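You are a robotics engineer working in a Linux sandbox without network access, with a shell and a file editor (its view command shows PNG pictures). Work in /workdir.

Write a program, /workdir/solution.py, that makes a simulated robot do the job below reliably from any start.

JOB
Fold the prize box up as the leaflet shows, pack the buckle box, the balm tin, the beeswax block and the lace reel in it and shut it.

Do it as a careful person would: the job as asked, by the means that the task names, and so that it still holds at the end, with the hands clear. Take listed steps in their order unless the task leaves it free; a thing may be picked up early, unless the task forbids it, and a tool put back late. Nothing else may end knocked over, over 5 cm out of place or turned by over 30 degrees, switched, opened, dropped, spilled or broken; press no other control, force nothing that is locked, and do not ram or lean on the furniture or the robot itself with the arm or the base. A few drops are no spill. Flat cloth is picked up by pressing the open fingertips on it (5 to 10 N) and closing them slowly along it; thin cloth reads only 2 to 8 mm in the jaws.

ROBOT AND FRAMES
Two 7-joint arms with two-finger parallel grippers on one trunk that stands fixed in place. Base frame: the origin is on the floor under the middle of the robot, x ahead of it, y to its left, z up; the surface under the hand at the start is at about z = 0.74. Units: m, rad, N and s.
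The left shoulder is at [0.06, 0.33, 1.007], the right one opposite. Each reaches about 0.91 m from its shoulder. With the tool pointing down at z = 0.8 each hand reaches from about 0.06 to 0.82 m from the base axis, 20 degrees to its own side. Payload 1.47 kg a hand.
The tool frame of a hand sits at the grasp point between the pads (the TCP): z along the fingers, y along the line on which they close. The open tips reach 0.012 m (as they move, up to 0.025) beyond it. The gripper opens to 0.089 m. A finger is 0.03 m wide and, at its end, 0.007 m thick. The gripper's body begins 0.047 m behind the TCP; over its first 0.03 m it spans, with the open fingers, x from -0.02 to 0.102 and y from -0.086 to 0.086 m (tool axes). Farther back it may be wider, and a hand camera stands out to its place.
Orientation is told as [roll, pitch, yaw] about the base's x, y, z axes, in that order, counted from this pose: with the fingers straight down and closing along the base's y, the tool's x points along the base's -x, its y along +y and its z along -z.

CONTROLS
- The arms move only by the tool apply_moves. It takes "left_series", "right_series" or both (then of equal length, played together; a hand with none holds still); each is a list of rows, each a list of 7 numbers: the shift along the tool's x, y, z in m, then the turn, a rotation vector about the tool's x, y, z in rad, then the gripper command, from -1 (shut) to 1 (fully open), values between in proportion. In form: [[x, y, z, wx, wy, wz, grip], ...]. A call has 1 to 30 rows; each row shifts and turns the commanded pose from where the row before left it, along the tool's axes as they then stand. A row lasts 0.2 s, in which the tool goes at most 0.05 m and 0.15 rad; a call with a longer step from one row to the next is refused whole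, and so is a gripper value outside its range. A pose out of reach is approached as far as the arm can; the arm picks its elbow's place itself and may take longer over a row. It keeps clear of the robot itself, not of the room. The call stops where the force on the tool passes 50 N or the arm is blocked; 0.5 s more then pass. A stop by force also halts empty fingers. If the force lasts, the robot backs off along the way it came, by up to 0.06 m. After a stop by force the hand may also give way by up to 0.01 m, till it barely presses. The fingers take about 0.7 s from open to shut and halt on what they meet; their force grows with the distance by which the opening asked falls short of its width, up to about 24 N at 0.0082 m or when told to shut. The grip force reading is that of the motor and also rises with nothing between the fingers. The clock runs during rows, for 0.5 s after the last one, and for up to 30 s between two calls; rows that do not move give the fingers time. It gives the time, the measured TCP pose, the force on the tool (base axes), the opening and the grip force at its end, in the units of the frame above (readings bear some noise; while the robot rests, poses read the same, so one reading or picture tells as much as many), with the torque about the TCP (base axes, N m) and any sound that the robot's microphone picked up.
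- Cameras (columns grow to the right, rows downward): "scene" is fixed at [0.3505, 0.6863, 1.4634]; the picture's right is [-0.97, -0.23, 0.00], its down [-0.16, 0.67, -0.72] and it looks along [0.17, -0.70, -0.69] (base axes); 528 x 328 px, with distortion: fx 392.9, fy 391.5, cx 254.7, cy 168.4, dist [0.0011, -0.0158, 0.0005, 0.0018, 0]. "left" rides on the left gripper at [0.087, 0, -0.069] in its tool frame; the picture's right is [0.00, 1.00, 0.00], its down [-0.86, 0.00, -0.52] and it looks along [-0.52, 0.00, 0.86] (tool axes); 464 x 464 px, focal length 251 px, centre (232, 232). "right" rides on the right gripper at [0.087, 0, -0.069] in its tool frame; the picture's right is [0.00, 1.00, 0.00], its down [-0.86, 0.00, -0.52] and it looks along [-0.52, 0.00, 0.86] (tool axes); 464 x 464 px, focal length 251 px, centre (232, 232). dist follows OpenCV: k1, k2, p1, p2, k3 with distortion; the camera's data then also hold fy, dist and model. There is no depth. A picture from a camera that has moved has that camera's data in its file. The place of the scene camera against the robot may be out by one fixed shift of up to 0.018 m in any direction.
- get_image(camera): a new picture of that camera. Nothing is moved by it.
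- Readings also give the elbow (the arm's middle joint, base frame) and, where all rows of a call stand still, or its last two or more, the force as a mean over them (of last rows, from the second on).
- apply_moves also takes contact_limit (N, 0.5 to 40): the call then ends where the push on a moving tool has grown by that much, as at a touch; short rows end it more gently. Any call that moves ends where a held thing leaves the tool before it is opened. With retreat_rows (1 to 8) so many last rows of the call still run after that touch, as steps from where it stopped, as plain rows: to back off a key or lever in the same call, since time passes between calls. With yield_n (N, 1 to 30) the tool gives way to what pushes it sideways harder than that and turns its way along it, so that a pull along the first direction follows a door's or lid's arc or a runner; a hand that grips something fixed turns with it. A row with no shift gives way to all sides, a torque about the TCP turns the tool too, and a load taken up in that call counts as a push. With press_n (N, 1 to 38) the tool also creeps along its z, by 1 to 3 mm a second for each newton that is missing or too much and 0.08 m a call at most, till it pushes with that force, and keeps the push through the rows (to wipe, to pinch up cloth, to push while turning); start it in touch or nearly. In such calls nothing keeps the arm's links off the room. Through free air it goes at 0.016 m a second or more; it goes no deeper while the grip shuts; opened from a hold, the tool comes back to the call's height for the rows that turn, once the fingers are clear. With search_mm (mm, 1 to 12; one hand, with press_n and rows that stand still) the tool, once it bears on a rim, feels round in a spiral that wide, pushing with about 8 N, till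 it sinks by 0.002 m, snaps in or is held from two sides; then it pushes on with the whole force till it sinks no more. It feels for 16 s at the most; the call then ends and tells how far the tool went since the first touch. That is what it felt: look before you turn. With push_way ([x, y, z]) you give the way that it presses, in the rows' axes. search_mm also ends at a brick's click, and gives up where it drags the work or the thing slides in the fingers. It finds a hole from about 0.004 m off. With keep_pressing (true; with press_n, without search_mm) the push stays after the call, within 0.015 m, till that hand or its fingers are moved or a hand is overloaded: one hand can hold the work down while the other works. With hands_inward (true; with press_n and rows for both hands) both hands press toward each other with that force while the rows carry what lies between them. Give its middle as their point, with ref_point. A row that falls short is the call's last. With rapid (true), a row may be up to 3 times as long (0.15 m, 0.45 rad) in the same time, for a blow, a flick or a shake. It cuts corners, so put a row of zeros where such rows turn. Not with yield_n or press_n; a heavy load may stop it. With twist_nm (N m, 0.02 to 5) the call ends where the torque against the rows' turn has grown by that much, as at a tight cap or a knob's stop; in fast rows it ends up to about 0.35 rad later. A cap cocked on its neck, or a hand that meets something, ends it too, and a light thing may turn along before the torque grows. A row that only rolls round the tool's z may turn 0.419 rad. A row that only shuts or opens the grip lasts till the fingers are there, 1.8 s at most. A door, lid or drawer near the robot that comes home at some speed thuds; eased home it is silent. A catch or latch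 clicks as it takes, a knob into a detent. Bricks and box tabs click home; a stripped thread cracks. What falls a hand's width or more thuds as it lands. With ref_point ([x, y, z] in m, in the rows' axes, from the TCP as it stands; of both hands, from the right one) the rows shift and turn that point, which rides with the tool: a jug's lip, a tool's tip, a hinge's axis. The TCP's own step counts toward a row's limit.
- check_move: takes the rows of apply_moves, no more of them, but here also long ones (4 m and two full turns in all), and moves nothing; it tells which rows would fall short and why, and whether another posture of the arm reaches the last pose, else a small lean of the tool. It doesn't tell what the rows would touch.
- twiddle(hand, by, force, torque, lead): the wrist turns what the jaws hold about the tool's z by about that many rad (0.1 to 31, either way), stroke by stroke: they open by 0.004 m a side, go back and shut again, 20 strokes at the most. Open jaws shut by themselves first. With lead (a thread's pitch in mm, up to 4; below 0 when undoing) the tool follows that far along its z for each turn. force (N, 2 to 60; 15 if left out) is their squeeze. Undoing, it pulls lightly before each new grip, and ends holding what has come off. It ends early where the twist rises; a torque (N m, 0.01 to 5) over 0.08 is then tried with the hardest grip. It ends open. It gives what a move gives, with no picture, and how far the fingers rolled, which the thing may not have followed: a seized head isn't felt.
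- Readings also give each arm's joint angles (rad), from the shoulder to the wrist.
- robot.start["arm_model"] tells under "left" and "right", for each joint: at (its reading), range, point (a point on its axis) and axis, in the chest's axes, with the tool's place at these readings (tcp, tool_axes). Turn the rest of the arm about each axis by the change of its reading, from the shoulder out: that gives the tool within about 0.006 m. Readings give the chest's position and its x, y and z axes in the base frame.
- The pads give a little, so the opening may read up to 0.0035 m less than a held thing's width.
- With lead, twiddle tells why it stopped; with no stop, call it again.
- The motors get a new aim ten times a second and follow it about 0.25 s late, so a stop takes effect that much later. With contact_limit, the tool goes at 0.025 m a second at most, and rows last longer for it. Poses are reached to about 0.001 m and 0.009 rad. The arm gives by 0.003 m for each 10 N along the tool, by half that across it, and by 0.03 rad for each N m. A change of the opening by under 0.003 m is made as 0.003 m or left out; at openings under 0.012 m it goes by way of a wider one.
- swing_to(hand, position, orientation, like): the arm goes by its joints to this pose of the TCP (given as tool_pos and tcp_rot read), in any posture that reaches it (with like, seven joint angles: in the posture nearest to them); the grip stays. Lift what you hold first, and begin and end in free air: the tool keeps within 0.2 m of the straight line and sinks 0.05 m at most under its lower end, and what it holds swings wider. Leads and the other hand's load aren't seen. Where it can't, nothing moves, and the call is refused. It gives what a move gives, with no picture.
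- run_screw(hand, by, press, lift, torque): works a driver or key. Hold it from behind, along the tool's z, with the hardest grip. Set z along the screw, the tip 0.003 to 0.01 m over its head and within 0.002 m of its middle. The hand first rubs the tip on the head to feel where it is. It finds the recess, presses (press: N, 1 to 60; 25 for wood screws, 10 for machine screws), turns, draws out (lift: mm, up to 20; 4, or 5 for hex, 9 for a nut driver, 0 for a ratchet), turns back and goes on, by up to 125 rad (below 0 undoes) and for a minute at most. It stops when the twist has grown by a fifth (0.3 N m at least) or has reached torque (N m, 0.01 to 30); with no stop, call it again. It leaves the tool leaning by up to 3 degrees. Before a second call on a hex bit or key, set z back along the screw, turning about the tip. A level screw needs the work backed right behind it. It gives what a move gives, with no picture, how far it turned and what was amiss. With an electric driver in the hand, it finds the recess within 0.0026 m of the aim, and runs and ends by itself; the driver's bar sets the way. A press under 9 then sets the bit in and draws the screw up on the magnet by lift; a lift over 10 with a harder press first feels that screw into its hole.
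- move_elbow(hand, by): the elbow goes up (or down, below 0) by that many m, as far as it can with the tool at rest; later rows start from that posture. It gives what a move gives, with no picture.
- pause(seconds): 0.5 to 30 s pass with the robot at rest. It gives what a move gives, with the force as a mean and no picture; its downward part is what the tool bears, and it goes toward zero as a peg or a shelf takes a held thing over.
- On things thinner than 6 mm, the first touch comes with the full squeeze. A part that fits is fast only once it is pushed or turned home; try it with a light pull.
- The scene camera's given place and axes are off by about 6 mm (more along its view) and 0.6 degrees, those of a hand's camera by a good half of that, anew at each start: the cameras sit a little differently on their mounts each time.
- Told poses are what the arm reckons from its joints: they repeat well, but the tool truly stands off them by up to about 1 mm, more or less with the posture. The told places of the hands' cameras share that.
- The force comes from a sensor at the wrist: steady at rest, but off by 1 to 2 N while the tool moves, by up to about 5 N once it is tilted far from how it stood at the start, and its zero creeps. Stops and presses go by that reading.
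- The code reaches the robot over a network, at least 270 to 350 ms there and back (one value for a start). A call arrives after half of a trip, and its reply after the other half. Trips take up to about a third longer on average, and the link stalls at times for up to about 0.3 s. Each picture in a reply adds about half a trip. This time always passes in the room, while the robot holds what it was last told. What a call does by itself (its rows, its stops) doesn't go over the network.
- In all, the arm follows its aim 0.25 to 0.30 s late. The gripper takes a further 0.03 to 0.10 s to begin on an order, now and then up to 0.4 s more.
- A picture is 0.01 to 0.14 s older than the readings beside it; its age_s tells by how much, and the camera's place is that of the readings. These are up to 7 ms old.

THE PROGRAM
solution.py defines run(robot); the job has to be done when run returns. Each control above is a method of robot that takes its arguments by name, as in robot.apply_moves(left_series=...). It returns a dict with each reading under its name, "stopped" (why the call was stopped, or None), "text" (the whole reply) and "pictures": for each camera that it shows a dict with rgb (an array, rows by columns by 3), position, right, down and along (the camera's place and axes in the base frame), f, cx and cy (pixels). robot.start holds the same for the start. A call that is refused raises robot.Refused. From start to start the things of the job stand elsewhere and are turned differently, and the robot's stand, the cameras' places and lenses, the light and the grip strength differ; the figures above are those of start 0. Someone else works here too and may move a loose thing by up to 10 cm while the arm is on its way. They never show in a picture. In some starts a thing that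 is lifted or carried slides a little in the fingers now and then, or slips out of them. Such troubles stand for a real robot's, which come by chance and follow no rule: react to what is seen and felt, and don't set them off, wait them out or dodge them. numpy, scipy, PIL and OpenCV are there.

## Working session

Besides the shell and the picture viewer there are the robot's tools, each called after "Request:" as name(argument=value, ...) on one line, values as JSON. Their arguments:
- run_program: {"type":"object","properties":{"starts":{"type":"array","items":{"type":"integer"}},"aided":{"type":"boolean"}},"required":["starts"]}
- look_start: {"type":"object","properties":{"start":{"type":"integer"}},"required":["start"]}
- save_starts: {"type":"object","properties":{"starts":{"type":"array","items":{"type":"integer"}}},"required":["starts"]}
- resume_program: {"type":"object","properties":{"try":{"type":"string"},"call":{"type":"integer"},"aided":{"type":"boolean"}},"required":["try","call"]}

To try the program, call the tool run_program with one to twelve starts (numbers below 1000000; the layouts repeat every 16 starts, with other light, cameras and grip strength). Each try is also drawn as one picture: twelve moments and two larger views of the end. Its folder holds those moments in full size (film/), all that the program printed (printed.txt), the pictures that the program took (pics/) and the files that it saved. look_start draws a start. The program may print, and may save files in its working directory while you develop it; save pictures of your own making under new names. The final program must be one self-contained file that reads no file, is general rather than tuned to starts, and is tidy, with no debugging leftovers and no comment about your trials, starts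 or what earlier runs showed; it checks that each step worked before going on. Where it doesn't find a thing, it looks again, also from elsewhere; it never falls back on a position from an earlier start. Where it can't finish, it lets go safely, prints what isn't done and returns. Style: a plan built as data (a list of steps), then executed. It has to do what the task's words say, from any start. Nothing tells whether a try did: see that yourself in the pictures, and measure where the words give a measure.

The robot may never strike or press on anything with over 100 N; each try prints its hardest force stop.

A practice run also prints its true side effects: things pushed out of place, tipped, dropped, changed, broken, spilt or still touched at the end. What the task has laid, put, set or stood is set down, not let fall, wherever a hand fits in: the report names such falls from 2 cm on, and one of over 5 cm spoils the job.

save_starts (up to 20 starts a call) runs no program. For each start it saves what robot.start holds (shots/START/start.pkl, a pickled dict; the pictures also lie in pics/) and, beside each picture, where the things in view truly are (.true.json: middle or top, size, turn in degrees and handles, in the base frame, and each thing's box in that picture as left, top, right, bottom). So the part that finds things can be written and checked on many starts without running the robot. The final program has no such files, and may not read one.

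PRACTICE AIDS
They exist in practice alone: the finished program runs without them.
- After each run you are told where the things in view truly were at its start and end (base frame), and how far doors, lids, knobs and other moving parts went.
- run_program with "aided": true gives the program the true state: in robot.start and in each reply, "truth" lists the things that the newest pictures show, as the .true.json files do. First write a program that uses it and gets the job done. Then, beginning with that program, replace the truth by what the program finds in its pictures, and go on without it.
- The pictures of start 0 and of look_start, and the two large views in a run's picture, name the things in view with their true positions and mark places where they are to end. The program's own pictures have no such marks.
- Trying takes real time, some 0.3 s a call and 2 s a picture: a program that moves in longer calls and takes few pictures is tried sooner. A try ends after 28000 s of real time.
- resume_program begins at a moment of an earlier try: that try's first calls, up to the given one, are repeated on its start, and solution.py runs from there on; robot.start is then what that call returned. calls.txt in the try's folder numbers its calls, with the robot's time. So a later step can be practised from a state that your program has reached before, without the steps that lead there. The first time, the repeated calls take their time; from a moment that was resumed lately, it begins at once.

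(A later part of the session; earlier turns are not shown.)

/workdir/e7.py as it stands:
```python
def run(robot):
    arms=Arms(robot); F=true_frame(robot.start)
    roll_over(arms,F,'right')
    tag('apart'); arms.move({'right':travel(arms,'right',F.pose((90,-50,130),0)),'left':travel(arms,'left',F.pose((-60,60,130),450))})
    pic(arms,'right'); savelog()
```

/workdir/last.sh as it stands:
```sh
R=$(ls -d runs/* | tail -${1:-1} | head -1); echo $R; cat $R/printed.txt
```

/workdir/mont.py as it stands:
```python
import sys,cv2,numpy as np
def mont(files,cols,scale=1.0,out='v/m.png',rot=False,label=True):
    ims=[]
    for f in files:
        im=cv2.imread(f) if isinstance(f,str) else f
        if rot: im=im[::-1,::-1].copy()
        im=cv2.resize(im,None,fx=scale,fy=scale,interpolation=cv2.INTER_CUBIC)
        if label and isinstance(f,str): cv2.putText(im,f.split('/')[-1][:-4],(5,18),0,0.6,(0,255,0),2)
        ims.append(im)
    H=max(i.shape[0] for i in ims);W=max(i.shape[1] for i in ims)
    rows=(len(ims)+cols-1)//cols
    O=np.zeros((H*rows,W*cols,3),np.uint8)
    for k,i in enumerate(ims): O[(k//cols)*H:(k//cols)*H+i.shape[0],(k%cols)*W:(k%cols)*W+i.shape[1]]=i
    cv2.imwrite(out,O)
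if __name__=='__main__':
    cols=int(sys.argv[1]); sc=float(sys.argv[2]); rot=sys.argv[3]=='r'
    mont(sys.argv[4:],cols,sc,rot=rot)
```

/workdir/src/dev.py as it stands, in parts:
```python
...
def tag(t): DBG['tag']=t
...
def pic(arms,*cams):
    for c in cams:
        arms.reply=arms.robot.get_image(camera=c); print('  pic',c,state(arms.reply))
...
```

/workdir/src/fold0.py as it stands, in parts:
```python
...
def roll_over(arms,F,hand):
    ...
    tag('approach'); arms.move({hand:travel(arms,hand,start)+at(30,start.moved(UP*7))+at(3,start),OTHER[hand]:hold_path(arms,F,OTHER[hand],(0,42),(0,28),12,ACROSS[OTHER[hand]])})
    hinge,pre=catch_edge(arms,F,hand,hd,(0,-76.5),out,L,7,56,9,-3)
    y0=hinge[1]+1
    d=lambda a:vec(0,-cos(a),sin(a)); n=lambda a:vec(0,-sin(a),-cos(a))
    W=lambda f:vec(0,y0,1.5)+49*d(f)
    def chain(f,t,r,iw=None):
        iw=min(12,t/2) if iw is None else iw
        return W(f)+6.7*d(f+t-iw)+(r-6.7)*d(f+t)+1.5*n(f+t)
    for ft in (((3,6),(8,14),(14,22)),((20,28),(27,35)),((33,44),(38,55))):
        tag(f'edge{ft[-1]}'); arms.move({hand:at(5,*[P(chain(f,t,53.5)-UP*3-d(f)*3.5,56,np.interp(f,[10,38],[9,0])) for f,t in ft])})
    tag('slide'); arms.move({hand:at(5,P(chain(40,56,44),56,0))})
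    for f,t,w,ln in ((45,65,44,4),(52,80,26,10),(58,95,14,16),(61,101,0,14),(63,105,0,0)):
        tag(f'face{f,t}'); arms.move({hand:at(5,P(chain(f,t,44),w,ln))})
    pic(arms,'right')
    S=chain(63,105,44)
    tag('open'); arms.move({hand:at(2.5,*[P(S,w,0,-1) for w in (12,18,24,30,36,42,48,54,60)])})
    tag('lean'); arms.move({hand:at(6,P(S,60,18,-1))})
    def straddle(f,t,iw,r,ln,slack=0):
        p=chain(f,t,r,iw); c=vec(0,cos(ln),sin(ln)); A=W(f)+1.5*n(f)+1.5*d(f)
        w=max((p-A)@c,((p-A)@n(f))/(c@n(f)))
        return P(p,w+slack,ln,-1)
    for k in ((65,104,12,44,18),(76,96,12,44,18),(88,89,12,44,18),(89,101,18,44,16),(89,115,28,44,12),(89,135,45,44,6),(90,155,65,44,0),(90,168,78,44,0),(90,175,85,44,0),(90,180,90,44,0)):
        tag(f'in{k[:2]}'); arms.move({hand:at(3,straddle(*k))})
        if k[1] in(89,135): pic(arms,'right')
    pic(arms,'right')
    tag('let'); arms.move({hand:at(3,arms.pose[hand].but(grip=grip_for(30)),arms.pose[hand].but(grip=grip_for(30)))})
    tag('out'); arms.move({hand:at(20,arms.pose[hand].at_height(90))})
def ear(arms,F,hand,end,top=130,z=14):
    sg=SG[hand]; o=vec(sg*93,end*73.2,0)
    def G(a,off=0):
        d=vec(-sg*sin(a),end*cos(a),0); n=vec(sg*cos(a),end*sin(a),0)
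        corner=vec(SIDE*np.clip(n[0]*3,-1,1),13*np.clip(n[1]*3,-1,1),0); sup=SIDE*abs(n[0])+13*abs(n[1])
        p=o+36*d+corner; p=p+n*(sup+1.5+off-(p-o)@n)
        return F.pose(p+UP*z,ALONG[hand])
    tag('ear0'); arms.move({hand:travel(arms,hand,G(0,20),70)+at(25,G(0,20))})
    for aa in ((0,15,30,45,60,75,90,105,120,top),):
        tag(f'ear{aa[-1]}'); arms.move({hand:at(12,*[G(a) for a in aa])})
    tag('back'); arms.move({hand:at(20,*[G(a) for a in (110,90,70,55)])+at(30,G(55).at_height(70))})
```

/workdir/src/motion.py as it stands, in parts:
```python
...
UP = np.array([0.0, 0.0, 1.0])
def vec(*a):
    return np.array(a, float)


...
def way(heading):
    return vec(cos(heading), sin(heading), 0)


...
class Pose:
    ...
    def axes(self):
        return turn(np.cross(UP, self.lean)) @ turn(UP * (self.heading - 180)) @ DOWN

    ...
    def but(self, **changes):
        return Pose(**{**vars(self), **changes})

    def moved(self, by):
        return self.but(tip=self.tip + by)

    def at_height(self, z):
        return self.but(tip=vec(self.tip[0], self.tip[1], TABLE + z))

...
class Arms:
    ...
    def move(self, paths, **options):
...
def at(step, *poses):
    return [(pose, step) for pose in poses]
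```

Request:
resume_program(try="runs/016_start11", call=45, aided=true)

```text
start 11: the program ran to its end; ended at 167 s after 32 calls; force stops 0; side effects: none; picture: runs/017_start11/film.png
truly, at the start (base frame, m): prize box middle [0.411, -0.125, 0.741], turned -90.0 degrees; buckle box middle [0.55, 0.165, 0.762], turned -147.0 degrees; prize box inside top [0.412, -0.125, 0.743], turned -90.0 degrees; balm tin middle [0.491, 0.258, 0.762], turned -147.0 degrees; beeswax block middle [0.406, 0.204, 0.761], turned -147.0 degrees; lace reel middle [0.466, 0.111, 0.762], turned -147.0 degrees; prize box back wall middle [0.512, -0.124, 0.741], turned to -0.0 degrees (shut 90.0, open 0.0); prize box left back ear middle [0.511, -0.008, 0.741], turned to 0.0 degrees (shut 90.0, open 0.0); prize box left side middle [0.41, -0.009, 0.741], turned to 0.0 degrees (shut 90.0, open 0.0); prize box lid middle [0.608, -0.124, 0.741], turned to 0.0 degrees (shut 90.0, open 0.0); prize box right back ear middle [0.512, -0.24, 0.741], turned to 0.0 degrees (shut 90.0, open 0.0); prize box right side middle [0.411, -0.241, 0.741], turned to 0.0 degrees (shut 90.0, open 0.0); prize box left lid wing middle [0.611, -0.018, 0.741], turned to 0.0 degrees (shut 90.0, open 0.0); prize box front wall middle [0.309, -0.125, 0.741], turned to -0.0 degrees (shut 90.0, open 0.0); prize box right lid wing middle [0.611, -0.23, 0.741], turned to 0.0 degrees (shut 90.0, open 0.0); small prize board middle [0.481, 0.18, 0.746], turned -147.0 degrees
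truly, at the end (base frame, m): prize box middle [0.37, -0.126, 0.742], turned -90.0 degrees; buckle box middle [0.55, 0.165, 0.762], turned -147.0 degrees; prize box inside top [0.372, -0.126, 0.743], turned -90.0 degrees; beeswax block middle [0.406, 0.204, 0.761], turned -147.0 degrees; lace reel middle [0.466, 0.111, 0.762], turned -147.0 degrees; prize box left back ear middle [0.454, -0.054, 0.771], turned to 67.3 degrees (shut 90.0, open 0.0); prize box right front ear middle [0.29, -0.195, 0.772], turned to 77.0 degrees (shut 90.0, open 0.0); prize box inner wall middle [0.281, -0.126, 0.803], turned to 24.5 degrees (shut 90.0, open 0.0); prize box right side middle [0.37, -0.223, 0.766], turned to 77.5 degrees (shut 90.0, open 0.0); prize box left side middle [0.37, -0.029, 0.766], turned to 77.7 degrees (shut 90.0, open 0.0); prize box wall top middle [0.263, -0.126, 0.782], turned to 60.2 degrees (shut 90.0, open 0.0); prize box front wall middle [0.277, -0.126, 0.76], turned to 49.9 degrees (shut 90.0, open 0.0); prize box back wall middle [0.471, -0.126, 0.742], turned to 0.0 degrees (shut 90.0, open 0.0); prize box right back ear middle [0.453, -0.197, 0.771], turned to 69.3 degrees (shut 90.0, open 0.0); prize box left front ear middle [0.29, -0.057, 0.772], turned to 77.2 degrees (shut 90.0, open 0.0); prize box left lid wing middle [0.57, -0.02, 0.742], turned to 0.0 degrees (shut 90.0, open 0.0)
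truly, parts that move: prize box back wall turns from 90 (shut) to 0 (open) degrees: -0 at the start, -0 to -0 on the way, 0 at the end; prize box left back ear turns from 90 (shut) to 0 (open) degrees: 0 at the start, 0 to 67.5 on the way, 67.3 at the end; prize box left side turns from 90 (shut) to 0 (open) degrees: 0 at the start, 0 to 91.7 on the way, 77.7 at the end; prize box lid turns from 90 (shut) to 0 (open) degrees: 0 at the start, 0 to 0 on the way, 0 at the end; prize box right back ear turns from 90 (shut) to 0 (open) degrees: 0 at the start, 0 to 69.5 on the way, 69.3 at the end; prize box right side turns from 90 (shut) to 0 (open) degrees: 0 at the start, 0 to 91.7 on the way, 77.5 at the end; prize box left lid wing turns from 90 (shut) to 0 (open) degrees: 0 at the start, 0 to 0 on the way, 0 at the end; prize box front wall turns from 90 (shut) to 0 (open) degrees: -0 at the start, -0 to 90.9 on the way, 49.9 at the end
1 lF(0.2,1.5,17.7) R(-1.2,-65.2,77.8) e1.9/0.2 w27 rF(-0.6,-2.5,2.4) box(1,2,1) 0/0 LS=70 RFE=71 LFE=71 FW=48 WT=70 
face(58, 95) t=131.6 lF(0.4,1.7,17.3) R(-1.5,-55.4,70.0) e2.7/0.2 w14 rF(1.8,-2.1,5.3) box(1,2,1) 0/0 LS=71 RFE=90 LFE=90 FW=62 WT=77 
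face(61, 101) t=133.0 lF(0.3,1.6,17.5) R(-2.6,-55.0,65.7) e5.9/0.8 rF(-0.7,0.1,8.1) box(1,2,1) 0/0 RS=77 LS=77 RFE=94 LFE=94 FW=58 WT=87 
face(63, 105) t=134.3 lF(0.4,1.4,17.5) R(-2.6,-51.3,61.3) e5.4/0.7 rF(-1.5,-0.1,7.5) box(1,2,1) 0/0 RS=82 LS=82 RFE=100 LFE=100 FW=60 WT=92 
  pic right box(1,2,1) 0/0
open t=139.6 lF(0.1,1.6,17.6) R(-1.1,-82.8,54.8) e2.2/0.4 w62 rF(-1.0,-0.2,3.0) box(1,2,1) 0/0 RS=84 LS=84 RFE=83 LFE=84 FW=47 WT=97 IW=9 
lean t=141.2 lF(0.1,1.9,17.0) R(-2.3,-80.9,47.0) e3.7/0.4 w62 rF(0.1,-0.1,4.3) box(1,2,1) 0/0 RFE=81 LFE=81 FW=44 
in(65, 104) t=142.8 lF(0.2,1.7,17.4) R(-2.4,-74.6,51.1) e3.7/0.5 w47 rF(-1.2,-4.9,6.4) box(1,2,1) 0/0 RFE=90 LFE=90 FW=49 WT=103 IW=5 
in(76, 96) t=144.5 lF(0.4,2.0,17.3) R(-2.3,-66.8,53.4) e5.4/0.8 w47 rF(1.2,-9.6,13.8) box(1,2,1) 0/0 RFE=97 LFE=97 FW=56 IW=1 
in(88, 89) t=146.2 lF(0.1,1.7,17.4) R(-2.0,-54.2,49.1) e3.1/0.4 w48 rF(-0.8,-2.9,5.9) box(1,2,1) 0/0 RS=86 LS=86 RFE=108 LFE=109 FW=86 WT=87 
  pic right box(1,2,1) 0/0
in(89, 101) t=148.9 lF(0.1,1.5,17.6) R(-1.9,-51.3,41.8) e4.1/0.6 w49 rF(1.1,0.3,7.1) box(1,2,1) 0/0 RS=91 LS=91 LFE=111 FW=90 WT=90 IW=5 
in(89, 115) t=150.9 lF(0.0,1.8,17.4) R(-2.0,-51.7,40.5) e9.5/0.9 w47 rF(7.6,-4.8,22.8) box(1,2,1) 0/0 LFE=109 WT=88 IW=12 
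in(89, 135) t=153.2 lF(-0.1,1.6,17.4) R(-2.7,-50.2,36.9) e15.7/1.8 w39 rF(6.6,4.9,24.1) box(1,2,1) 0/0 RFE=105 LFE=106 WT=68 IW=47 
  pic right box(1,2,1) 0/0 IW=49
in(90, 155) t=155.3 lF(-0.6,1.0,18.0) R(-2.8,-57.0,24.9) e9.5/1.0 w30 rF(0.8,5.8,11.1) box(1,2,1) 0/0 RFE=90 LFE=90 FW=88 WT=95 
in(90, 168) t=156.6 lF(-0.8,0.6,18.2) R(-2.9,-57.2,24.7) e13.9/1.0 w30 rF(3.2,11.7,13.6) box(1,2,1) 0/0 
in(90, 175) t=157.7 lF(-1.0,-0.1,18.4) R(-3.0,-57.5,24.8) e16.0/1.0 w30 rF(3.5,13.3,15.7) box(1,1,1) 0/0 WT=96 
in(90, 180) t=158.8 lF(-1.4,-0.8,19.0) R(-3.2,-58.0,24.8) e17.0/1.0 w30 rF(5.6,14.6,17.8) box(1,1,1) 0/0 IW=48 
  pic right box(1,1,1) 0/0
let t=162.3 lF(-1.3,-1.1,18.8) R(-4.3,-55.0,28.4) e21.8/1.6 w32 rF(-0.8,4.6,2.5) box(1,1,1) 0/0 IW=38 
out t=164.0 lF(-1.5,-1.6,19.1) R(-0.7,-70.9,90.2) e1.0/0.5 w30 box(1,-0,1) 0/0 RS=78 LS=78 RFE=77 LFE=77 FW=50 WT=60 IW=24 
apart t=166.5 L(-59.5,58.9,129.8) e1.3/0.3 R(88.7,-50.2,130.2) e1.3/0.5 box(-0,-1,2) 0/0 
  pic right box(-0,-1,2) 0/0
```

```bash
cd /workdir && sh last.sh | head -16 | cut -c1-170; python3 mont.py 3 1.3 n $(ls runs/017_start11/pics/*.png | tail -5)
```

```text
runs/017_start11
approach t=115.1 L(1.8,42.7,8.9) e12.0/0.5 lF(-7.0,-5.0,22.0) R(-0.2,-158.5,-1.7) e0.7/0.4 w56 box(1,1,1) 0/0 RS=75 LS=75 RFE=63 LFE=65 RBE=69 LBE=67 
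edge t=116.8 L(1.9,42.7,9.0) e13.0/0.8 lF(-0.4,-0.4,18.4) R(0.1,-149.2,-1.6) e0.5/0.4 w56 rF(-0.0,-0.9,0.2) box(1,1,1) 0/0 
edge t=118.1 L(1.9,42.8,9.0) e13.0/0.8 lF(-0.4,-0.3,18.3) R(-0.1,-148.4,-2.6) e2.7/0.7 w57 rF(0.4,-5.9,0.8) box(1,1,1) 0/0 
   edge at -1.9 preload 3.2 z -3.0
edge(14, 22) t=121.2 lF(0.3,1.4,17.6) R(0.7,-137.1,38.8) e2.9/0.6 w58 rF(0.5,-6.7,1.0) box(1,2,1) 0/0 FW=13 WT=12 IW=11 
edge(27, 35) t=123.7 lF(0.4,1.8,17.3) R(0.5,-115.4,63.0) e1.9/0.5 w57 rF(0.5,-4.2,1.2) box(1,2,1) 0/0 FW=24 WT=26 IW=14 
edge(38, 55) t=126.2 lF(0.2,1.5,17.7) R(-0.7,-82.5,76.9) e1.2/0.5 w57 rF(0.5,-3.6,2.1) box(1,2,1) 0/0 RS=72 LS=73 RFE=65 LFE=66 FW=38 WT=43 
slide t=127.4 lF(0.2,1.7,17.5) R(-1.6,-82.1,74.6) e2.0/0.5 w57 rF(-0.0,-3.1,2.2) box(1,2,1) 0/0 WT=45 
face(45, 65) t=128.6 lF(0.1,1.8,17.5) R(-1.1,-74.4,79.4) e1.4/0.3 w44 rF(-0.3,-2.6,1.4) box(1,2,1) 0/0 RS=70 LS=71 RFE=67 LFE=68 FW=43 WT=54 IW=12 
face(52, 80) t=130.1 lF(0.2,1.5,17.7) R(-1.2,-65.2,77.8) e1.9/0.2 w27 rF(-0.6,-2.5,2.4) box(1,2,1) 0/0 LS=70 RFE=71 LFE=71 FW=48 WT=70 
face(58, 95) t=131.6 lF(0.4,1.7,17.3) R(-1.5,-55.4,70.0) e2.7/0.2 w14 rF(1.8,-2.1,5.3) box(1,2,1) 0/0 LS=71 RFE=90 LFE=90 FW=62 WT=77 
face(61, 101) t=133.0 lF(0.3,1.6,17.5) R(-2.6,-55.0,65.7) e5.9/0.8 rF(-0.7,0.1,8.1) box(1,2,1) 0/0 RS=77 LS=77 RFE=94 LFE=94 FW=58 WT=87 
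face(63, 105) t=134.3 lF(0.4,1.4,17.5) R(-2.6,-51.3,61.3) e5.4/0.7 rF(-1.5,-0.1,7.5) box(1,2,1) 0/0 RS=82 LS=82 RFE=100 LFE=100 FW=60 WT=92 
  pic right box(1,2,1) 0/0
open t=139.6 lF(0.1,1.6,17.6) R(-1.1,-82.8,54.8) e2.2/0.4 w62 rF(-1.0,-0.2,3.0) box(1,2,1) 0/0 RS=84 LS=84 RFE=83 LFE=84 FW=47 WT=97 IW=9 
```

View /workdir/v/m.png

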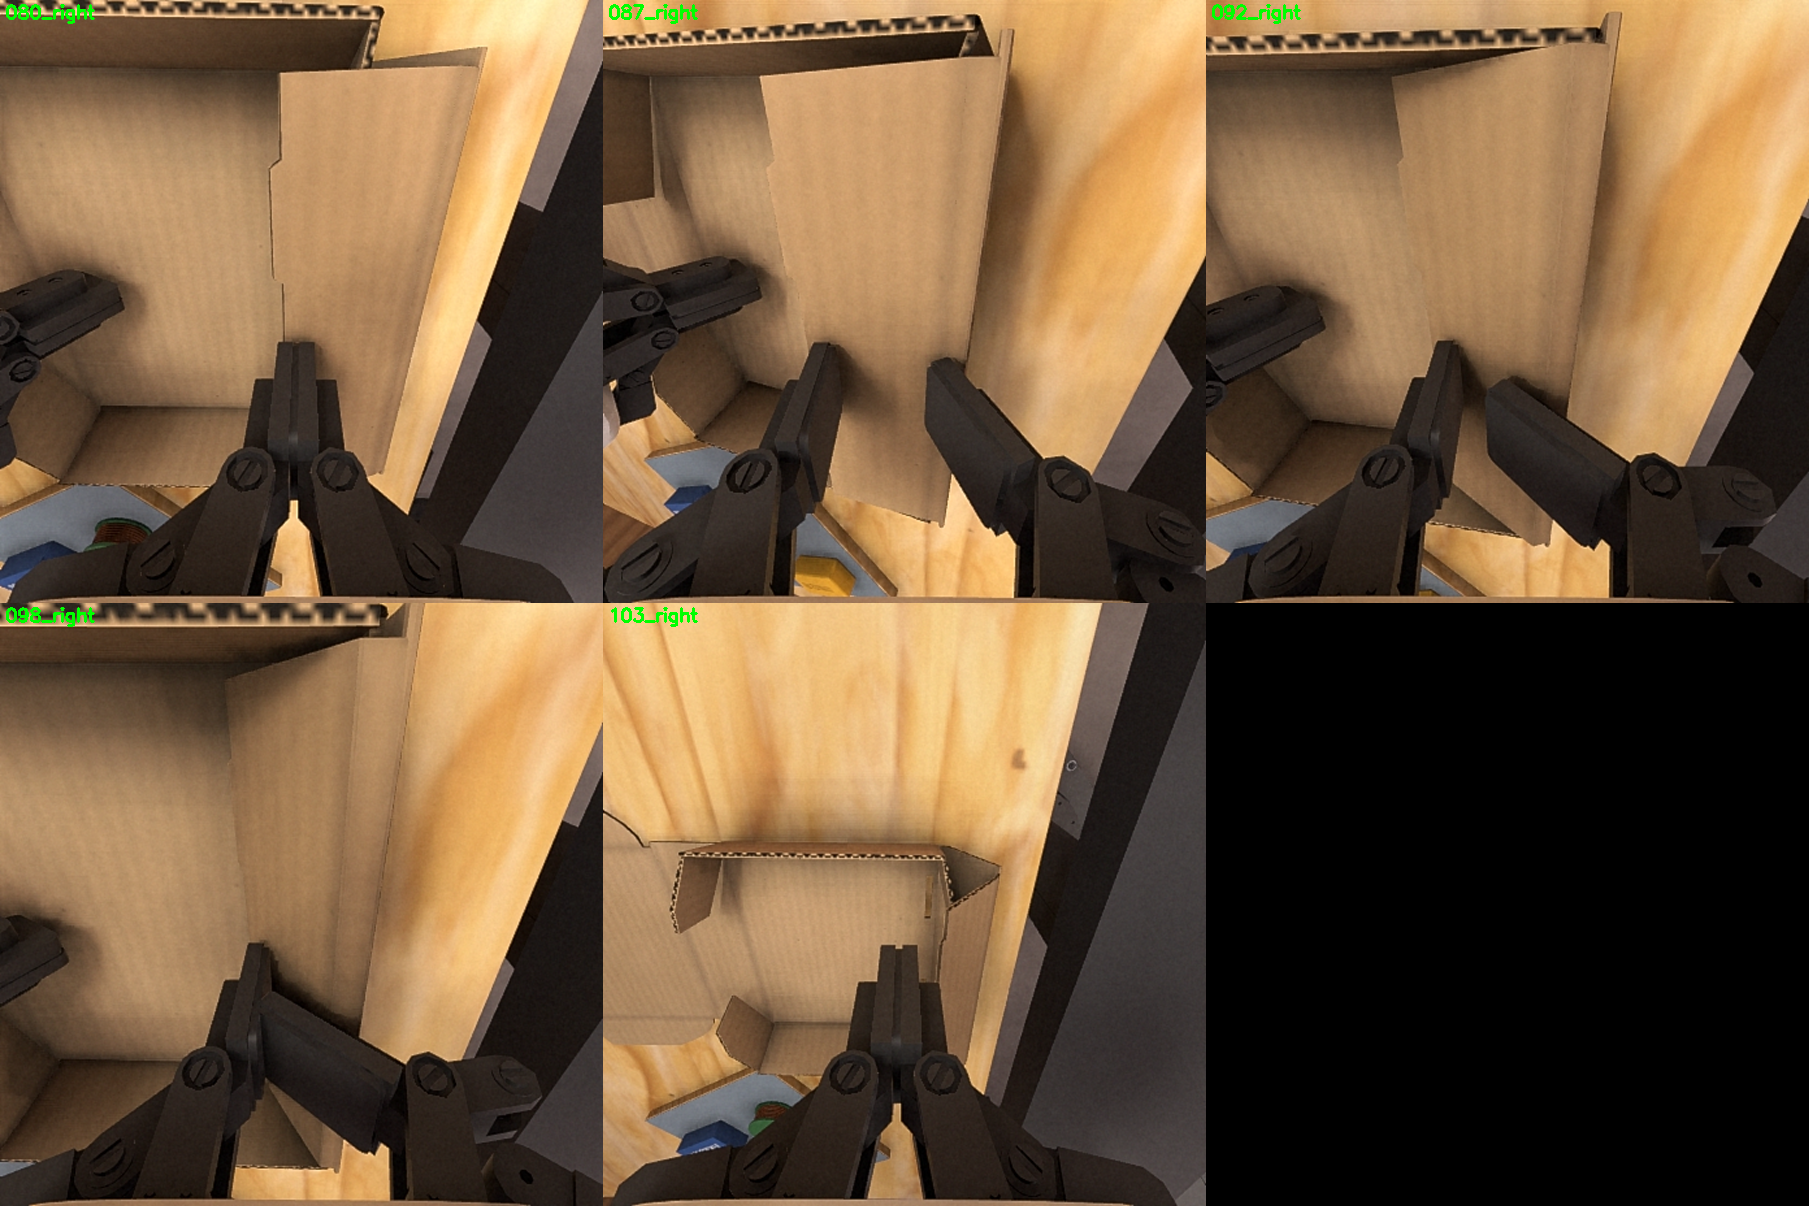

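```bash
cd /workdir && python3 - <<'E'
s=open('src/fold0.py').read()
a=s.index("    tag('slide'); arms.move({hand:at(5,P(chain(40,56,44)"); b=s.index("    def straddle(")
s=s[:a]+'''    tag('slide'); arms.move({hand:at(5,P(chain(42,56,42),56,6))})
    for f,t,r,w,ln in ((47,65,39,44,8),(54,78,37,30,12),(60,88,36,18,16),(63,94,35,0,14),(64,97,36,0,0)):
        tag(f'face{f,t}'); arms.move({hand:at(5,P(chain(f,t,r),w,ln))})
    pic(arms,'right')
    S=chain(64,97,36)
    tag('open'); arms.move({hand:at(2.5,*[P(S,w,0,-1) for w in (12,18,24,30,36,42,48,54,60)])})
    pic(arms,'right')
    tag('lean'); arms.move({hand:at(6,P(S,60,20,-1))})
    pic(arms,'right')
'''+s[b:]
a=s.index("    for k in ((65,104"); b=s.index("        tag(f'in{k[:2]}')")
s=s[:a]+"    for k in ((66,98,12,38,20),(76,92,12,40,20),(88,84,12,42,20),(89,95,14,42,18),(89,105,20,42,16),(89,118,30,42,12),(89,135,45,42,6),(90,155,65,42,0),(90,168,78,42,0),(90,175,85,42,0),(90,180,90,42,0)):\n"+s[b:]
s=s.replace("if k[1] in(89,135)","if k[1] in(84,135)")
open('src/fold0.py','w').write(s)
E
cat src/motion.py src/dev.py src/fold0.py e7.py > solution.py && python3 -c "import solution"
```

```text
(no output)
```

Request:
resume_program(try="runs/016_start11", call=45, aided=true)

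```text
start 11: the program ran to its end; ended at 169 s after 35 calls; force stops 0; side effects: none; picture: runs/018_start11/film.png
truly, at the start (base frame, m): prize box middle [0.411, -0.125, 0.741], turned -90.0 degrees; buckle box middle [0.55, 0.165, 0.762], turned -147.0 degrees; prize box inside top [0.412, -0.125, 0.743], turned -90.0 degrees; balm tin middle [0.491, 0.258, 0.762], turned -147.0 degrees; beeswax block middle [0.406, 0.204, 0.761], turned -147.0 degrees; lace reel middle [0.466, 0.111, 0.762], turned -147.0 degrees; prize box back wall middle [0.512, -0.124, 0.741], turned to -0.0 degrees (shut 90.0, open 0.0); prize box left back ear middle [0.511, -0.008, 0.741], turned to 0.0 degrees (shut 90.0, open 0.0); prize box left side middle [0.41, -0.009, 0.741], turned to 0.0 degrees (shut 90.0, open 0.0); prize box lid middle [0.608, -0.124, 0.741], turned to 0.0 degrees (shut 90.0, open 0.0); prize box right back ear middle [0.512, -0.24, 0.741], turned to 0.0 degrees (shut 90.0, open 0.0); prize box right side middle [0.411, -0.241, 0.741], turned to 0.0 degrees (shut 90.0, open 0.0); prize box left lid wing middle [0.611, -0.018, 0.741], turned to 0.0 degrees (shut 90.0, open 0.0); prize box front wall middle [0.309, -0.125, 0.741], turned to -0.0 degrees (shut 90.0, open 0.0); prize box right lid wing middle [0.611, -0.23, 0.741], turned to 0.0 degrees (shut 90.0, open 0.0); small prize board middle [0.481, 0.18, 0.746], turned -147.0 degrees
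truly, at the end (base frame, m): prize box middle [0.377, -0.126, 0.742], turned -90.0 degrees; buckle box middle [0.55, 0.165, 0.762], turned -147.0 degrees; prize box inside top [0.379, -0.126, 0.743], turned -90.0 degrees; beeswax block middle [0.406, 0.204, 0.761], turned -147.0 degrees; lace reel middle [0.466, 0.111, 0.762], turned -147.0 degrees; prize box right front ear middle [0.297, -0.204, 0.776], turned to 75.6 degrees (shut 90.0, open 0.0); prize box left back ear middle [0.461, -0.046, 0.775], turned to 67.2 degrees (shut 90.0, open 0.0); prize box inner wall middle [0.26, -0.126, 0.81], turned to -0.1 degrees (shut 90.0, open 0.0); prize box right side middle [0.377, -0.229, 0.763], turned to 62.2 degrees (shut 90.0, open 0.0); prize box left side middle [0.377, -0.023, 0.763], turned to 62.3 degrees (shut 90.0, open 0.0); prize box wall top middle [0.274, -0.126, 0.787], turned to 1.4 degrees (shut 90.0, open 0.0); prize box front wall middle [0.288, -0.126, 0.763], turned to 58.9 degrees (shut 90.0, open 0.0); prize box back wall middle [0.479, -0.126, 0.742], turned to 0.1 degrees (shut 90.0, open 0.0); prize box left front ear middle [0.297, -0.048, 0.776], turned to 76.0 degrees (shut 90.0, open 0.0); prize box right back ear middle [0.46, -0.206, 0.775], turned to 69.2 degrees (shut 90.0, open 0.0); prize box left lid wing middle [0.578, -0.02, 0.742], turned to 0.0 degrees (shut 90.0, open 0.0)
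truly, parts that move: prize box back wall turns from 90 (shut) to 0 (open) degrees: -0 at the start, -0 to 0.1 on the way, 0.1 at the end; prize box left back ear turns from 90 (shut) to 0 (open) degrees: 0 at the start, 0 to 67.5 on the way, 67.2 at the end; prize box left side turns from 90 (shut) to 0 (open) degrees: 0 at the start, 0 to 75.4 on the way, 62.3 at the end; prize box lid turns from 90 (shut) to 0 (open) degrees: 0 at the start, 0 to 0 on the way, 0 at the end; prize box right back ear turns from 90 (shut) to 0 (open) degrees: 0 at the start, 0 to 69.5 on the way, 69.2 at the end; prize box right side turns from 90 (shut) to 0 (open) degrees: 0 at the start, 0 to 75.1 on the way, 62.2 at the end; prize box left lid wing turns from 90 (shut) to 0 (open) degrees: 0 at the start, 0 to 0 on the way, 0 at the end; prize box front wall turns from 90 (shut) to 0 (open) degrees: -0 at the start, -0 to 107.1 on the way, 58.9 at the end
5,-60.4,72.3) e4.3/0.3 w20 rF(1.7,-3.0,8.1) box(2,3,1) 0/0 RFE=92 LFE=92 FW=89 WT=15 IW=1 
face(63, 94) t=132.5 lF(0.1,1.8,17.0) R(-1.8,-65.7,66.5) e5.5/0.3 rF(2.9,-6.5,14.1) box(2,3,1) 0/0 RS=66 LS=67 RFE=124 LFE=126 FW=101 WT=-10 IW=-14 
face(64, 97) t=133.8 lF(-0.1,1.6,17.5) R(-2.0,-61.3,65.8) e6.2/0.3 rF(2.7,-5.0,14.3) box(2,3,1) 0/0 RS=64 LS=64 WT=-4 IW=-8 
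  pic right box(2,3,1) 0/0 FW=103
open t=139.1 lF(-0.3,1.6,17.5) R(-0.7,-92.0,56.1) e0.7/0.2 w60 box(2,3,1) 0/0 LS=63 RFE=74 LFE=74 FW=61 WT=2 IW=0 
  pic right box(2,3,1) 0/0
lean t=141.2 lF(0.2,2.0,16.4) R(-0.6,-88.8,46.5) e0.9/0.4 w60 box(2,3,1) 0/0 RFE=70 LFE=70 FW=54 
  pic right box(2,3,1) 0/0
in(66, 98) t=143.6 lF(-0.4,1.5,17.6) R(-0.6,-76.3,52.6) e1.0/0.4 w40 rF(-0.5,-0.7,-0.3) box(2,3,1) 0/0 RFE=77 LFE=77 FW=66 
in(76, 92) t=145.3 lF(-0.2,1.5,17.4) R(-1.0,-66.8,52.7) e1.4/0.4 w40 rF(0.1,-1.5,0.1) box(2,3,1) 0/0 RFE=82 LFE=82 FW=76 
in(88, 84) t=147.0 lF(-0.2,1.5,17.5) R(-0.9,-55.5,50.9) e1.4/0.4 w46 rF(-1.2,-1.8,-0.5) box(2,3,1) 0/0 RFE=87 LFE=87 FW=86 
  pic right box(2,3,1) 0/0
in(89, 95) t=149.1 lF(-0.3,1.5,17.4) R(-0.3,-54.3,43.0) e1.2/0.4 w46 rF(0.2,-2.0,1.0) box(2,3,1) 0/0 
in(89, 105) t=150.3 lF(-0.4,1.5,17.5) R(-1.4,-54.2,38.0) e1.9/0.3 w46 rF(-0.1,-2.8,2.1) box(2,3,1) 0/0 
in(89, 118) t=151.9 lF(-0.3,1.7,17.1) R(-1.8,-54.5,35.8) e5.2/0.2 w41 rF(4.1,-2.3,13.6) box(2,3,1) 0/0 RFE=89 LFE=89 FW=89 WT=0 IW=-1 
in(89, 135) t=153.4 lF(-0.3,1.6,17.2) R(-1.8,-55.8,33.8) e9.4/0.3 w34 rF(6.9,-1.1,22.4) box(2,3,1) 0/0 RFE=95 LFE=95 FW=93 
  pic right box(2,3,1) 0/0
in(90, 155) t=155.5 lF(-0.3,1.7,17.4) R(-2.2,-57.8,32.7) e14.2/0.5 w24 rF(9.1,-0.1,29.6) box(2,3,1) 0/0 RFE=107 LFE=107 FW=98 WT=-2 IW=-4 
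in(90, 168) t=156.8 lF(-0.4,1.7,17.4) R(-2.4,-60.8,32.3) e16.7/0.7 w17 rF(9.5,-1.8,34.9) box(2,3,1) 0/0 RS=62 RFE=112 LFE=113 FW=99 WT=-6 IW=-6 
in(90, 175) t=158.4 lF(-0.8,1.6,17.6) R(-2.0,-63.9,29.3) e14.4/0.7 w13 rF(8.4,-1.4,28.7) box(2,3,1) 0/0 LS=61 RFE=136 LFE=136 FW=107 WT=-17 IW=-15 
in(90, 180) t=160.1 lF(-0.6,1.6,17.3) R(-2.2,-63.3,29.7) e15.9/1.0 w10 rF(8.5,1.3,29.7) box(2,3,1) 0/0 RS=60 
  pic right box(2,3,1) 0/0 RFE=131 LFE=131 IW=-13
let t=163.7 lF(-0.6,1.3,17.7) R(-2.4,-66.3,33.6) e18.7/0.6 w30 box(2,3,1) 0/0 RFE=86 LFE=86 FW=84 WT=2 IW=0 
out t=166.2 lF(-0.7,1.4,17.6) R(-0.4,-70.1,91.0) e1.1/0.2 w30 rF(-0.9,-0.8,-0.1) box(2,3,1) 0/0 RS=61 
apart t=168.8 L(-60.4,58.9,129.7) e1.1/0.2 R(89.1,-49.4,130.9) e1.4/0.3 box(0,6,2) 0/0 LS=62 RFE=76 LFE=76 FW=59 
  pic right box(0,6,2) 0/0
```

```bash
cd /workdir && sh last.sh | head -20 | tail -14| cut -c1-170; python3 mont.py 4 1.0 n $(ls runs/018_start11/pics/*.png | tail -7)
```

```text
edge(27, 35) t=123.7 lF(0.2,1.8,17.2) R(0.7,-115.8,63.1) e2.7/0.7 w58 rF(1.4,-5.8,2.9) box(2,3,1) 0/0 FW=26 WT=21 IW=14 
edge(38, 55) t=126.2 lF(-0.1,1.4,17.6) R(-0.5,-81.8,77.0) e0.9/0.6 w57 rF(0.1,-3.1,1.3) box(2,3,1) 0/0 RS=68 LS=70 RFE=69 LFE=70 FW=48 WT=28 IW=12 
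slide t=127.4 lF(0.2,2.0,16.6) R(-1.3,-79.4,76.1) e1.6/0.2 w57 rF(-0.6,-3.3,1.4) box(2,3,1) 0/0 RFE=71 FW=52 WT=26 IW=10 
face(47, 65) t=128.6 lF(-0.1,1.4,18.0) R(-1.4,-73.5,76.9) e1.7/0.2 w44 rF(-0.0,-2.7,1.9) box(2,3,1) 0/0 RFE=77 LFE=78 FW=63 WT=23 IW=8 
face(54, 78) t=129.9 lF(0.1,1.7,17.3) R(-1.4,-65.5,74.6) e1.9/0.3 w31 rF(-0.2,-2.6,1.9) box(2,3,1) 0/0 RFE=84 LFE=84 FW=78 WT=19 IW=5 
face(60, 88) t=131.2 lF(0.0,1.8,17.2) R(-1.5,-60.4,72.3) e4.3/0.3 w20 rF(1.7,-3.0,8.1) box(2,3,1) 0/0 RFE=92 LFE=92 FW=89 WT=15 IW=1 
face(63, 94) t=132.5 lF(0.1,1.8,17.0) R(-1.8,-65.7,66.5) e5.5/0.3 rF(2.9,-6.5,14.1) box(2,3,1) 0/0 RS=66 LS=67 RFE=124 LFE=126 FW=101 WT=-10 IW=-14 
face(64, 97) t=133.8 lF(-0.1,1.6,17.5) R(-2.0,-61.3,65.8) e6.2/0.3 rF(2.7,-5.0,14.3) box(2,3,1) 0/0 RS=64 LS=64 WT=-4 IW=-8 
  pic right box(2,3,1) 0/0 FW=103
open t=139.1 lF(-0.3,1.6,17.5) R(-0.7,-92.0,56.1) e0.7/0.2 w60 box(2,3,1) 0/0 LS=63 RFE=74 LFE=74 FW=61 WT=2 IW=0 
  pic right box(2,3,1) 0/0
lean t=141.2 lF(0.2,2.0,16.4) R(-0.6,-88.8,46.5) e0.9/0.4 w60 box(2,3,1) 0/0 RFE=70 LFE=70 FW=54 
  pic right box(2,3,1) 0/0
in(66, 98) t=143.6 lF(-0.4,1.5,17.6) R(-0.6,-76.3,52.6) e1.0/0.4 w40 rF(-0.5,-0.7,-0.3) box(2,3,1) 0/0 RFE=77 LFE=77 FW=66 
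```

View /workdir/v/m.png

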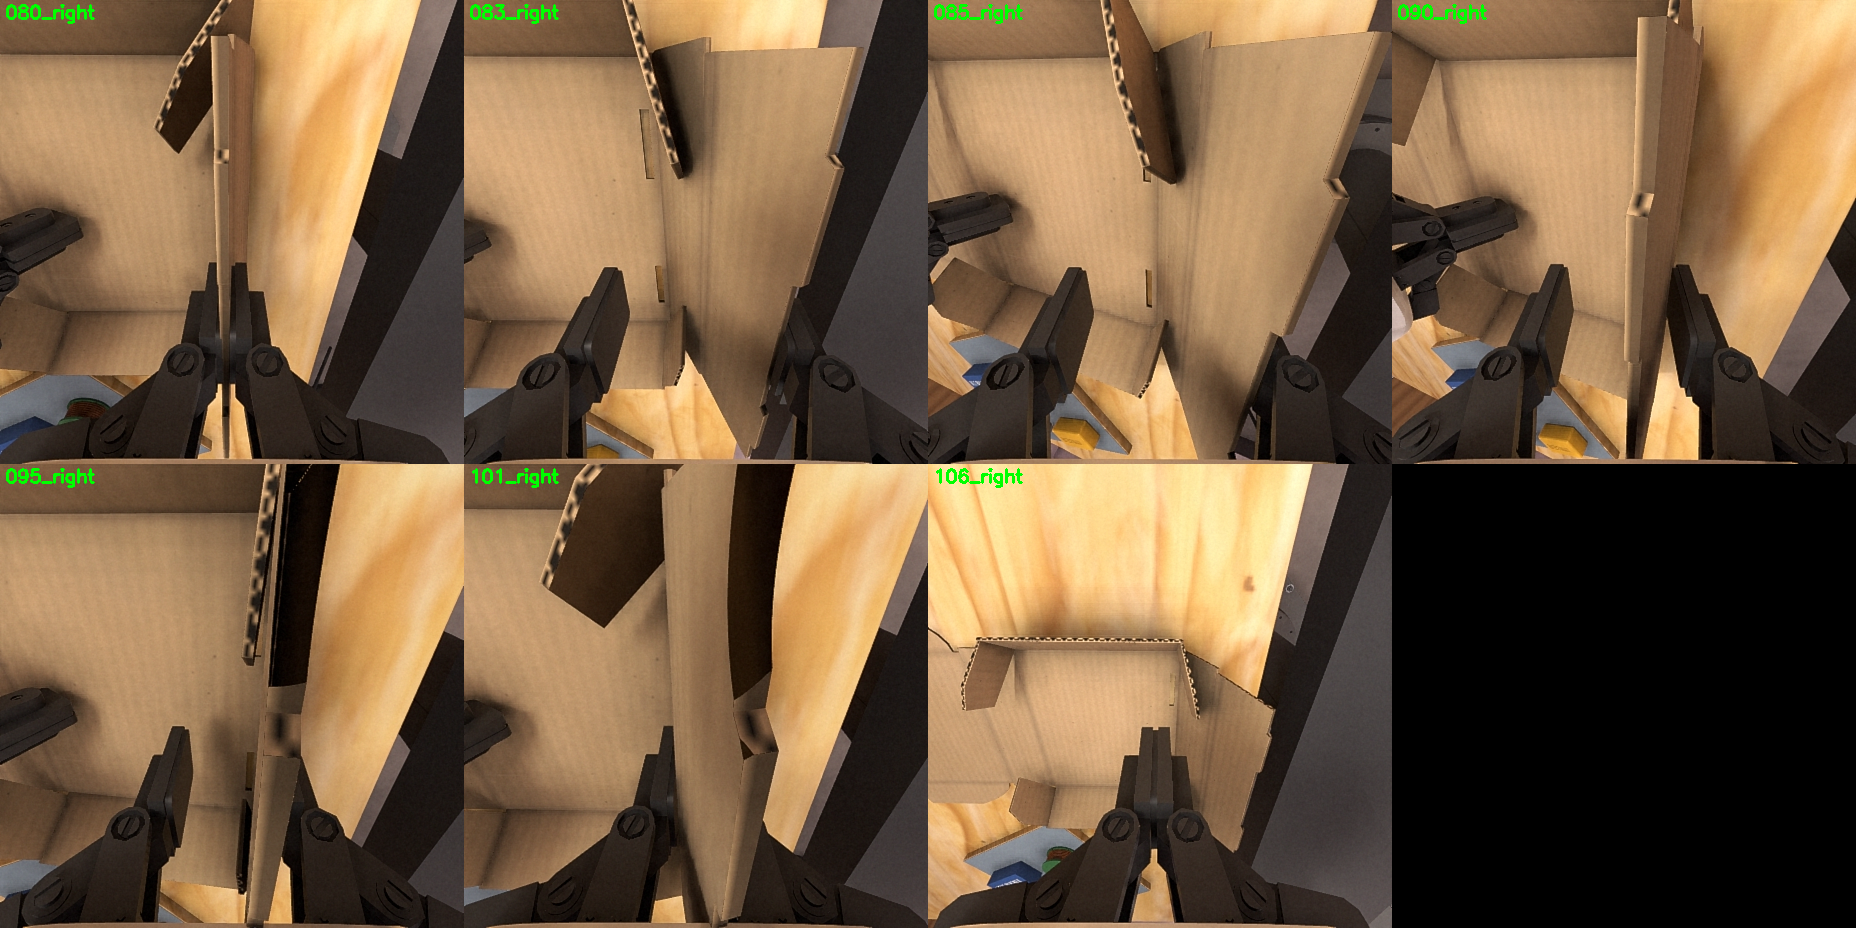

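```bash
cd /workdir && python3 - <<'E'
s=open('src/fold0.py').read()
a=s.index("    for ft in (((3,6)"); b=s.index("def ear(")
s=s[:a]+'''    for ft in (((3,6),(8,14),(14,20),(25,22),(40,22),(55,22)),):
        tag(f'edge{ft[-1]}'); arms.move({hand:at(6,*[P(chain(f,t,53.5)-UP*3-d(f)*3,56,np.interp(f,[10,55],[9,13])) for f,t in ft])})
    tag('slide'); arms.move({hand:at(5,P(chain(57,20,33),56,13))+at(4,P(chain(57,20,33),30,13),P(chain(57,20,33),14,13))})
    def pinch(f,t): return F.pose(chain(f,t,33)-1.5*n(f+t),hd,way(out)*(90-f-t))
    tag('pinch'); arms.move({hand:at(2,pinch(57,20))})
    for ft in (((50,35),(44,50)),((40,70),(40,90))):
        tag(f'crease{ft[-1]}'); arms.move({hand:at(10,*[pinch(*k) for k in ft])})
    tag('open'); arms.move({hand:at(4,P(chain(42,88,35),14,-40),P(chain(44,86,36),32,-35))})
    tag('rise'); arms.move({hand:at(10,P(chain(54,82,38),32,10))})
    tag('shut'); arms.move({hand:at(4,P(chain(60,88,37),16,14),P(chain(63,94,36),0,14))})
    def press(f,t,iw,r,ln,more=0):
        pose=F.pose((0,0,0),hd,way(out)*ln); m=F.axes@n(f+t)
        corners=[vec(0,y,z) for y,z in((6.5,0),(-6.5,0),(13,-7),(-13,-7))]
        h=np.array([-(pose.axes@c)@m for c in corners]); wt=np.exp((h-h.max())/0.7); by=wt@corners/wt.sum()
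        return F.pose(chain(f,t,r,iw)-more*n(f+t),hd,way(out)*ln,by=by)
    for k in ((64,97,12,42,5),(76,92,12,42,0),(88,84,12,42,0),(89,95,14,42,0),(89,105,20,42,0),(89,118,30,42,-4),(89,135,45,42,-8),(90,155,65,42,-12),(90,168,78,42,-15),(90,175,85,42,-15),(90,180,90,42,-15),(90,180,90,42,-15,3)):
        tag(f'in{k[:2]}'); arms.move({hand:at(3,press(*k))})
        if k[1] in(84,135): pic(arms,'right')
    pic(arms,'right')
    tag('let'); arms.move({hand:at(5,arms.pose[hand].moved(F.axes@vec(0,14,6)))})
    tag('out'); arms.move({hand:at(20,arms.pose[hand].at_height(90).but(lean=vec(0,0,0)))})
'''+s[b:]
open('src/fold0.py','w').write(s)
E
cat src/motion.py src/dev.py src/fold0.py e7.py > solution.py && python3 -c "import solution"
```

```text
(no output)
```

Request:
resume_program(try="runs/016_start11", call=45, aided=true)

```text
start 11: the program ran to its end; ended at 174 s after 30 calls; force stops 5, the hardest at 56 N; side effects: none; picture: runs/019_start11/film.png
truly, at the start (base frame, m): prize box middle [0.411, -0.125, 0.741], turned -90.0 degrees; buckle box middle [0.55, 0.165, 0.762], turned -147.0 degrees; prize box inside top [0.412, -0.125, 0.743], turned -90.0 degrees; balm tin middle [0.491, 0.258, 0.762], turned -147.0 degrees; beeswax block middle [0.406, 0.204, 0.761], turned -147.0 degrees; lace reel middle [0.466, 0.111, 0.762], turned -147.0 degrees; prize box back wall middle [0.512, -0.124, 0.741], turned to -0.0 degrees (shut 90.0, open 0.0); prize box left back ear middle [0.511, -0.008, 0.741], turned to 0.0 degrees (shut 90.0, open 0.0); prize box left side middle [0.41, -0.009, 0.741], turned to 0.0 degrees (shut 90.0, open 0.0); prize box lid middle [0.608, -0.124, 0.741], turned to 0.0 degrees (shut 90.0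, open 0.0); prize box right back ear middle [0.512, -0.24, 0.741], turned to 0.0 degrees (shut 90.0, open 0.0); prize box right side middle [0.411, -0.241, 0.741], turned to 0.0 degrees (shut 90.0, open 0.0); prize box left lid wing middle [0.611, -0.018, 0.741], turned to 0.0 degrees (shut 90.0, open 0.0); prize box front wall middle [0.309, -0.125, 0.741], turned to -0.0 degrees (shut 90.0, open 0.0); prize box right lid wing middle [0.611, -0.23, 0.741], turned to 0.0 degrees (shut 90.0, open 0.0); small prize board middle [0.481, 0.18, 0.746], turned -147.0 degrees
truly, at the end (base frame, m): prize box middle [0.345, -0.128, 0.742], turned -90.0 degrees; buckle box middle [0.55, 0.165, 0.762], turned -147.0 degrees; prize box inside top [0.347, -0.128, 0.743], turned -90.0 degrees; beeswax block middle [0.406, 0.204, 0.761], turned -147.0 degrees; lace reel middle [0.466, 0.111, 0.762], turned -147.0 degrees; prize box left back ear middle [0.429, -0.056, 0.771], turned to 67.0 degrees (shut 90.0, open 0.0); prize box right side middle [0.345, -0.225, 0.766], turned to 77.5 degrees (shut 90.0, open 0.0); prize box right front ear middle [0.266, -0.197, 0.772], turned to 77.9 degrees (shut 90.0, open 0.0); prize box inner wall middle [0.249, -0.128, 0.806], turned to 63.3 degrees (shut 90.0, open 0.0); prize box left side middle [0.345, -0.031, 0.766], turned to 77.7 degrees (shut 90.0, open 0.0); prize box wall top middle [0.237, -0.128, 0.783], turned to 8.7 degrees (shut 90.0, open 0.0); prize box right back ear middle [0.428, -0.199, 0.771], turned to 69.0 degrees (shut 90.0, open 0.0); prize box back wall middle [0.447, -0.128, 0.741], turned to -0.0 degrees (shut 90.0, open 0.0); prize box front wall middle [0.253, -0.128, 0.761], turned to 52.1 degrees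 (shut 90.0, open 0.0); prize box left lid wing middle [0.545, -0.022, 0.742], turned to 0.0 degrees (shut 90.0, open 0.0); prize box lid middle [0.543, -0.127, 0.741], turned to 0.0 degrees (shut 90.0, open 0.0)
truly, parts that move: prize box back wall turns from 90 (shut) to 0 (open) degrees: -0 at the start, -0 to 0.1 on the way, -0 at the end; prize box left back ear turns from 90 (shut) to 0 (open) degrees: 0 at the start, 0 to 67.5 on the way, 67 at the end; prize box left side turns from 90 (shut) to 0 (open) degrees: 0 at the start, 0 to 82.8 on the way, 77.7 at the end; prize box lid turns from 90 (shut) to 0 (open) degrees: 0 at the start, 0 to 0 on the way, 0 at the end; prize box right back ear turns from 90 (shut) to 0 (open) degrees: 0 at the start, 0 to 69.5 on the way, 69 at the end; prize box right side turns from 90 (shut) to 0 (open) degrees: 0 at the start, 0 to 82.8 on the way, 77.5 at the end; prize box left lid wing turns from 90 (shut) to 0 (open) degrees: 0 at the start, 0 to 0 on the way, 0 at the end; prize box front wall turns from 90 (shut) to 0 (open) degrees: -0 at the start, -0 to 94.5 on the way, 52.1 at the end
4 IW=54 
in(89, 105) t=145.1 lF(-0.7,1.0,17.6) R(-1.0,-40.5,69.9) e29.4/5.0 rF(12.1,0.2,32.8) box(2,2,1) 0/0 RFE=99 LFE=98 FW=87 WT=12 IW=59 
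in(89, 118) t=146.7 lF(-0.7,0.8,17.8) R(-1.1,-37.4,66.6) e32.1/5.4 rF(15.9,4.9,42.4) box(2,2,1) 0/0 RS=70 LS=71 RFE=104 LFE=103 FW=89 IW=62 
in(89, 135) t=148.1 lF(-0.6,-0.3,0.8) R(-1.2,-35.5,70.9) e45.2/7.6 rF(1.3,0.2,10.4) box(2,2,1) 0/0 RFE=100 LFE=100 WT=9 IW=58 stops so far: 1, the hardest at 55 N | stopped in row 4 (right hand): the force on the tool passed its limit at 55 N (the readings are from after the stop); the commanded pose is now the measured one
  pic right box(2,2,1) 0/0
in(90, 155) t=151.7 lF(-0.5,0.2,0.8) R(-1.2,-28.0,67.1) e57.2/6.7 rF(1.2,-1.8,7.8) box(1,3,1) 0/0 RS=74 LS=74 RFE=106 LFE=106 FW=94 WT=12 stops so far: 2, the hardest at 55 N | stopped in row 11 (right hand): the force on the tool passed its limit at 54 N (the readings are from after the stop); the commanded pose is now the measured one
in(90, 168) t=154.6 R(-1.5,-23.5,65.7) e63.8/6.4 rF(0.4,0.4,8.1) box(1,3,1) 0/0 RS=76 LS=76 RFE=104 LFE=104 WT=10 IW=68 stops so far: 3, the hardest at 55 N | stopped in row 11 (right hand): the force on the tool passed its limit at 55 N (the readings are from after the stop); the commanded pose is now the measured one
in(90, 175) t=158.2 lF(-0.6,0.3,0.8) R(-1.6,-23.6,57.0) e58.5/5.0 rF(-0.5,-0.8,2.4) box(1,3,1) 0/0 RS=78 LS=78 RFE=92 LFE=92 FW=91 IW=82 stops so far: 4, the hardest at 56 N | stopped in row 14 (right hand): the force on the tool passed its limit at 56 N (the readings are from after the stop); the commanded pose is now the measured one
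in(90, 180) t=163.3 lF(-0.3,0.7,0.9) R(-1.4,-31.9,31.2) e34.4/2.1 rF(-0.5,0.5,2.9) box(2,-3,1) 0/0 RS=83 LS=83 RFE=90 LFE=90 FW=89 WT=17 IW=107 stops so far: 5, the hardest at 56 N | stopped in row 21 (right hand): the force on the tool passed its limit at 51 N (the readings are from after the stop); the commanded pose is now the measured one
in(90, 180) t=166.8 R(-0.2,-56.6,4.5) e0.8/0.1 box(2,-26,1) 0/0 RS=78 LS=78 RFE=78 LFE=78 FW=53 WT=9 IW=66 stops so far: 5, the hardest at 56 N
  pic right box(2,-26,1) 0/0 IW=63
let t=169.1 R(-0.4,-43.4,10.1) e1.1/0.1 box(2,-26,2) 0/0 stops so far: 5, the hardest at 56 N
out t=170.9 R(0.1,-43.1,89.2) e0.8/0.5 box(2,-26,1) 0/0 stops so far: 5, the hardest at 56 N
apart t=173.5 L(-59.5,59.5,129.4) e0.9/0.2 R(89.7,-50.4,129.0) e1.1/0.4 box(2,-26,2) 0/0 stops so far: 5, the hardest at 56 N
  pic right box(2,-26,2) 0/0
```

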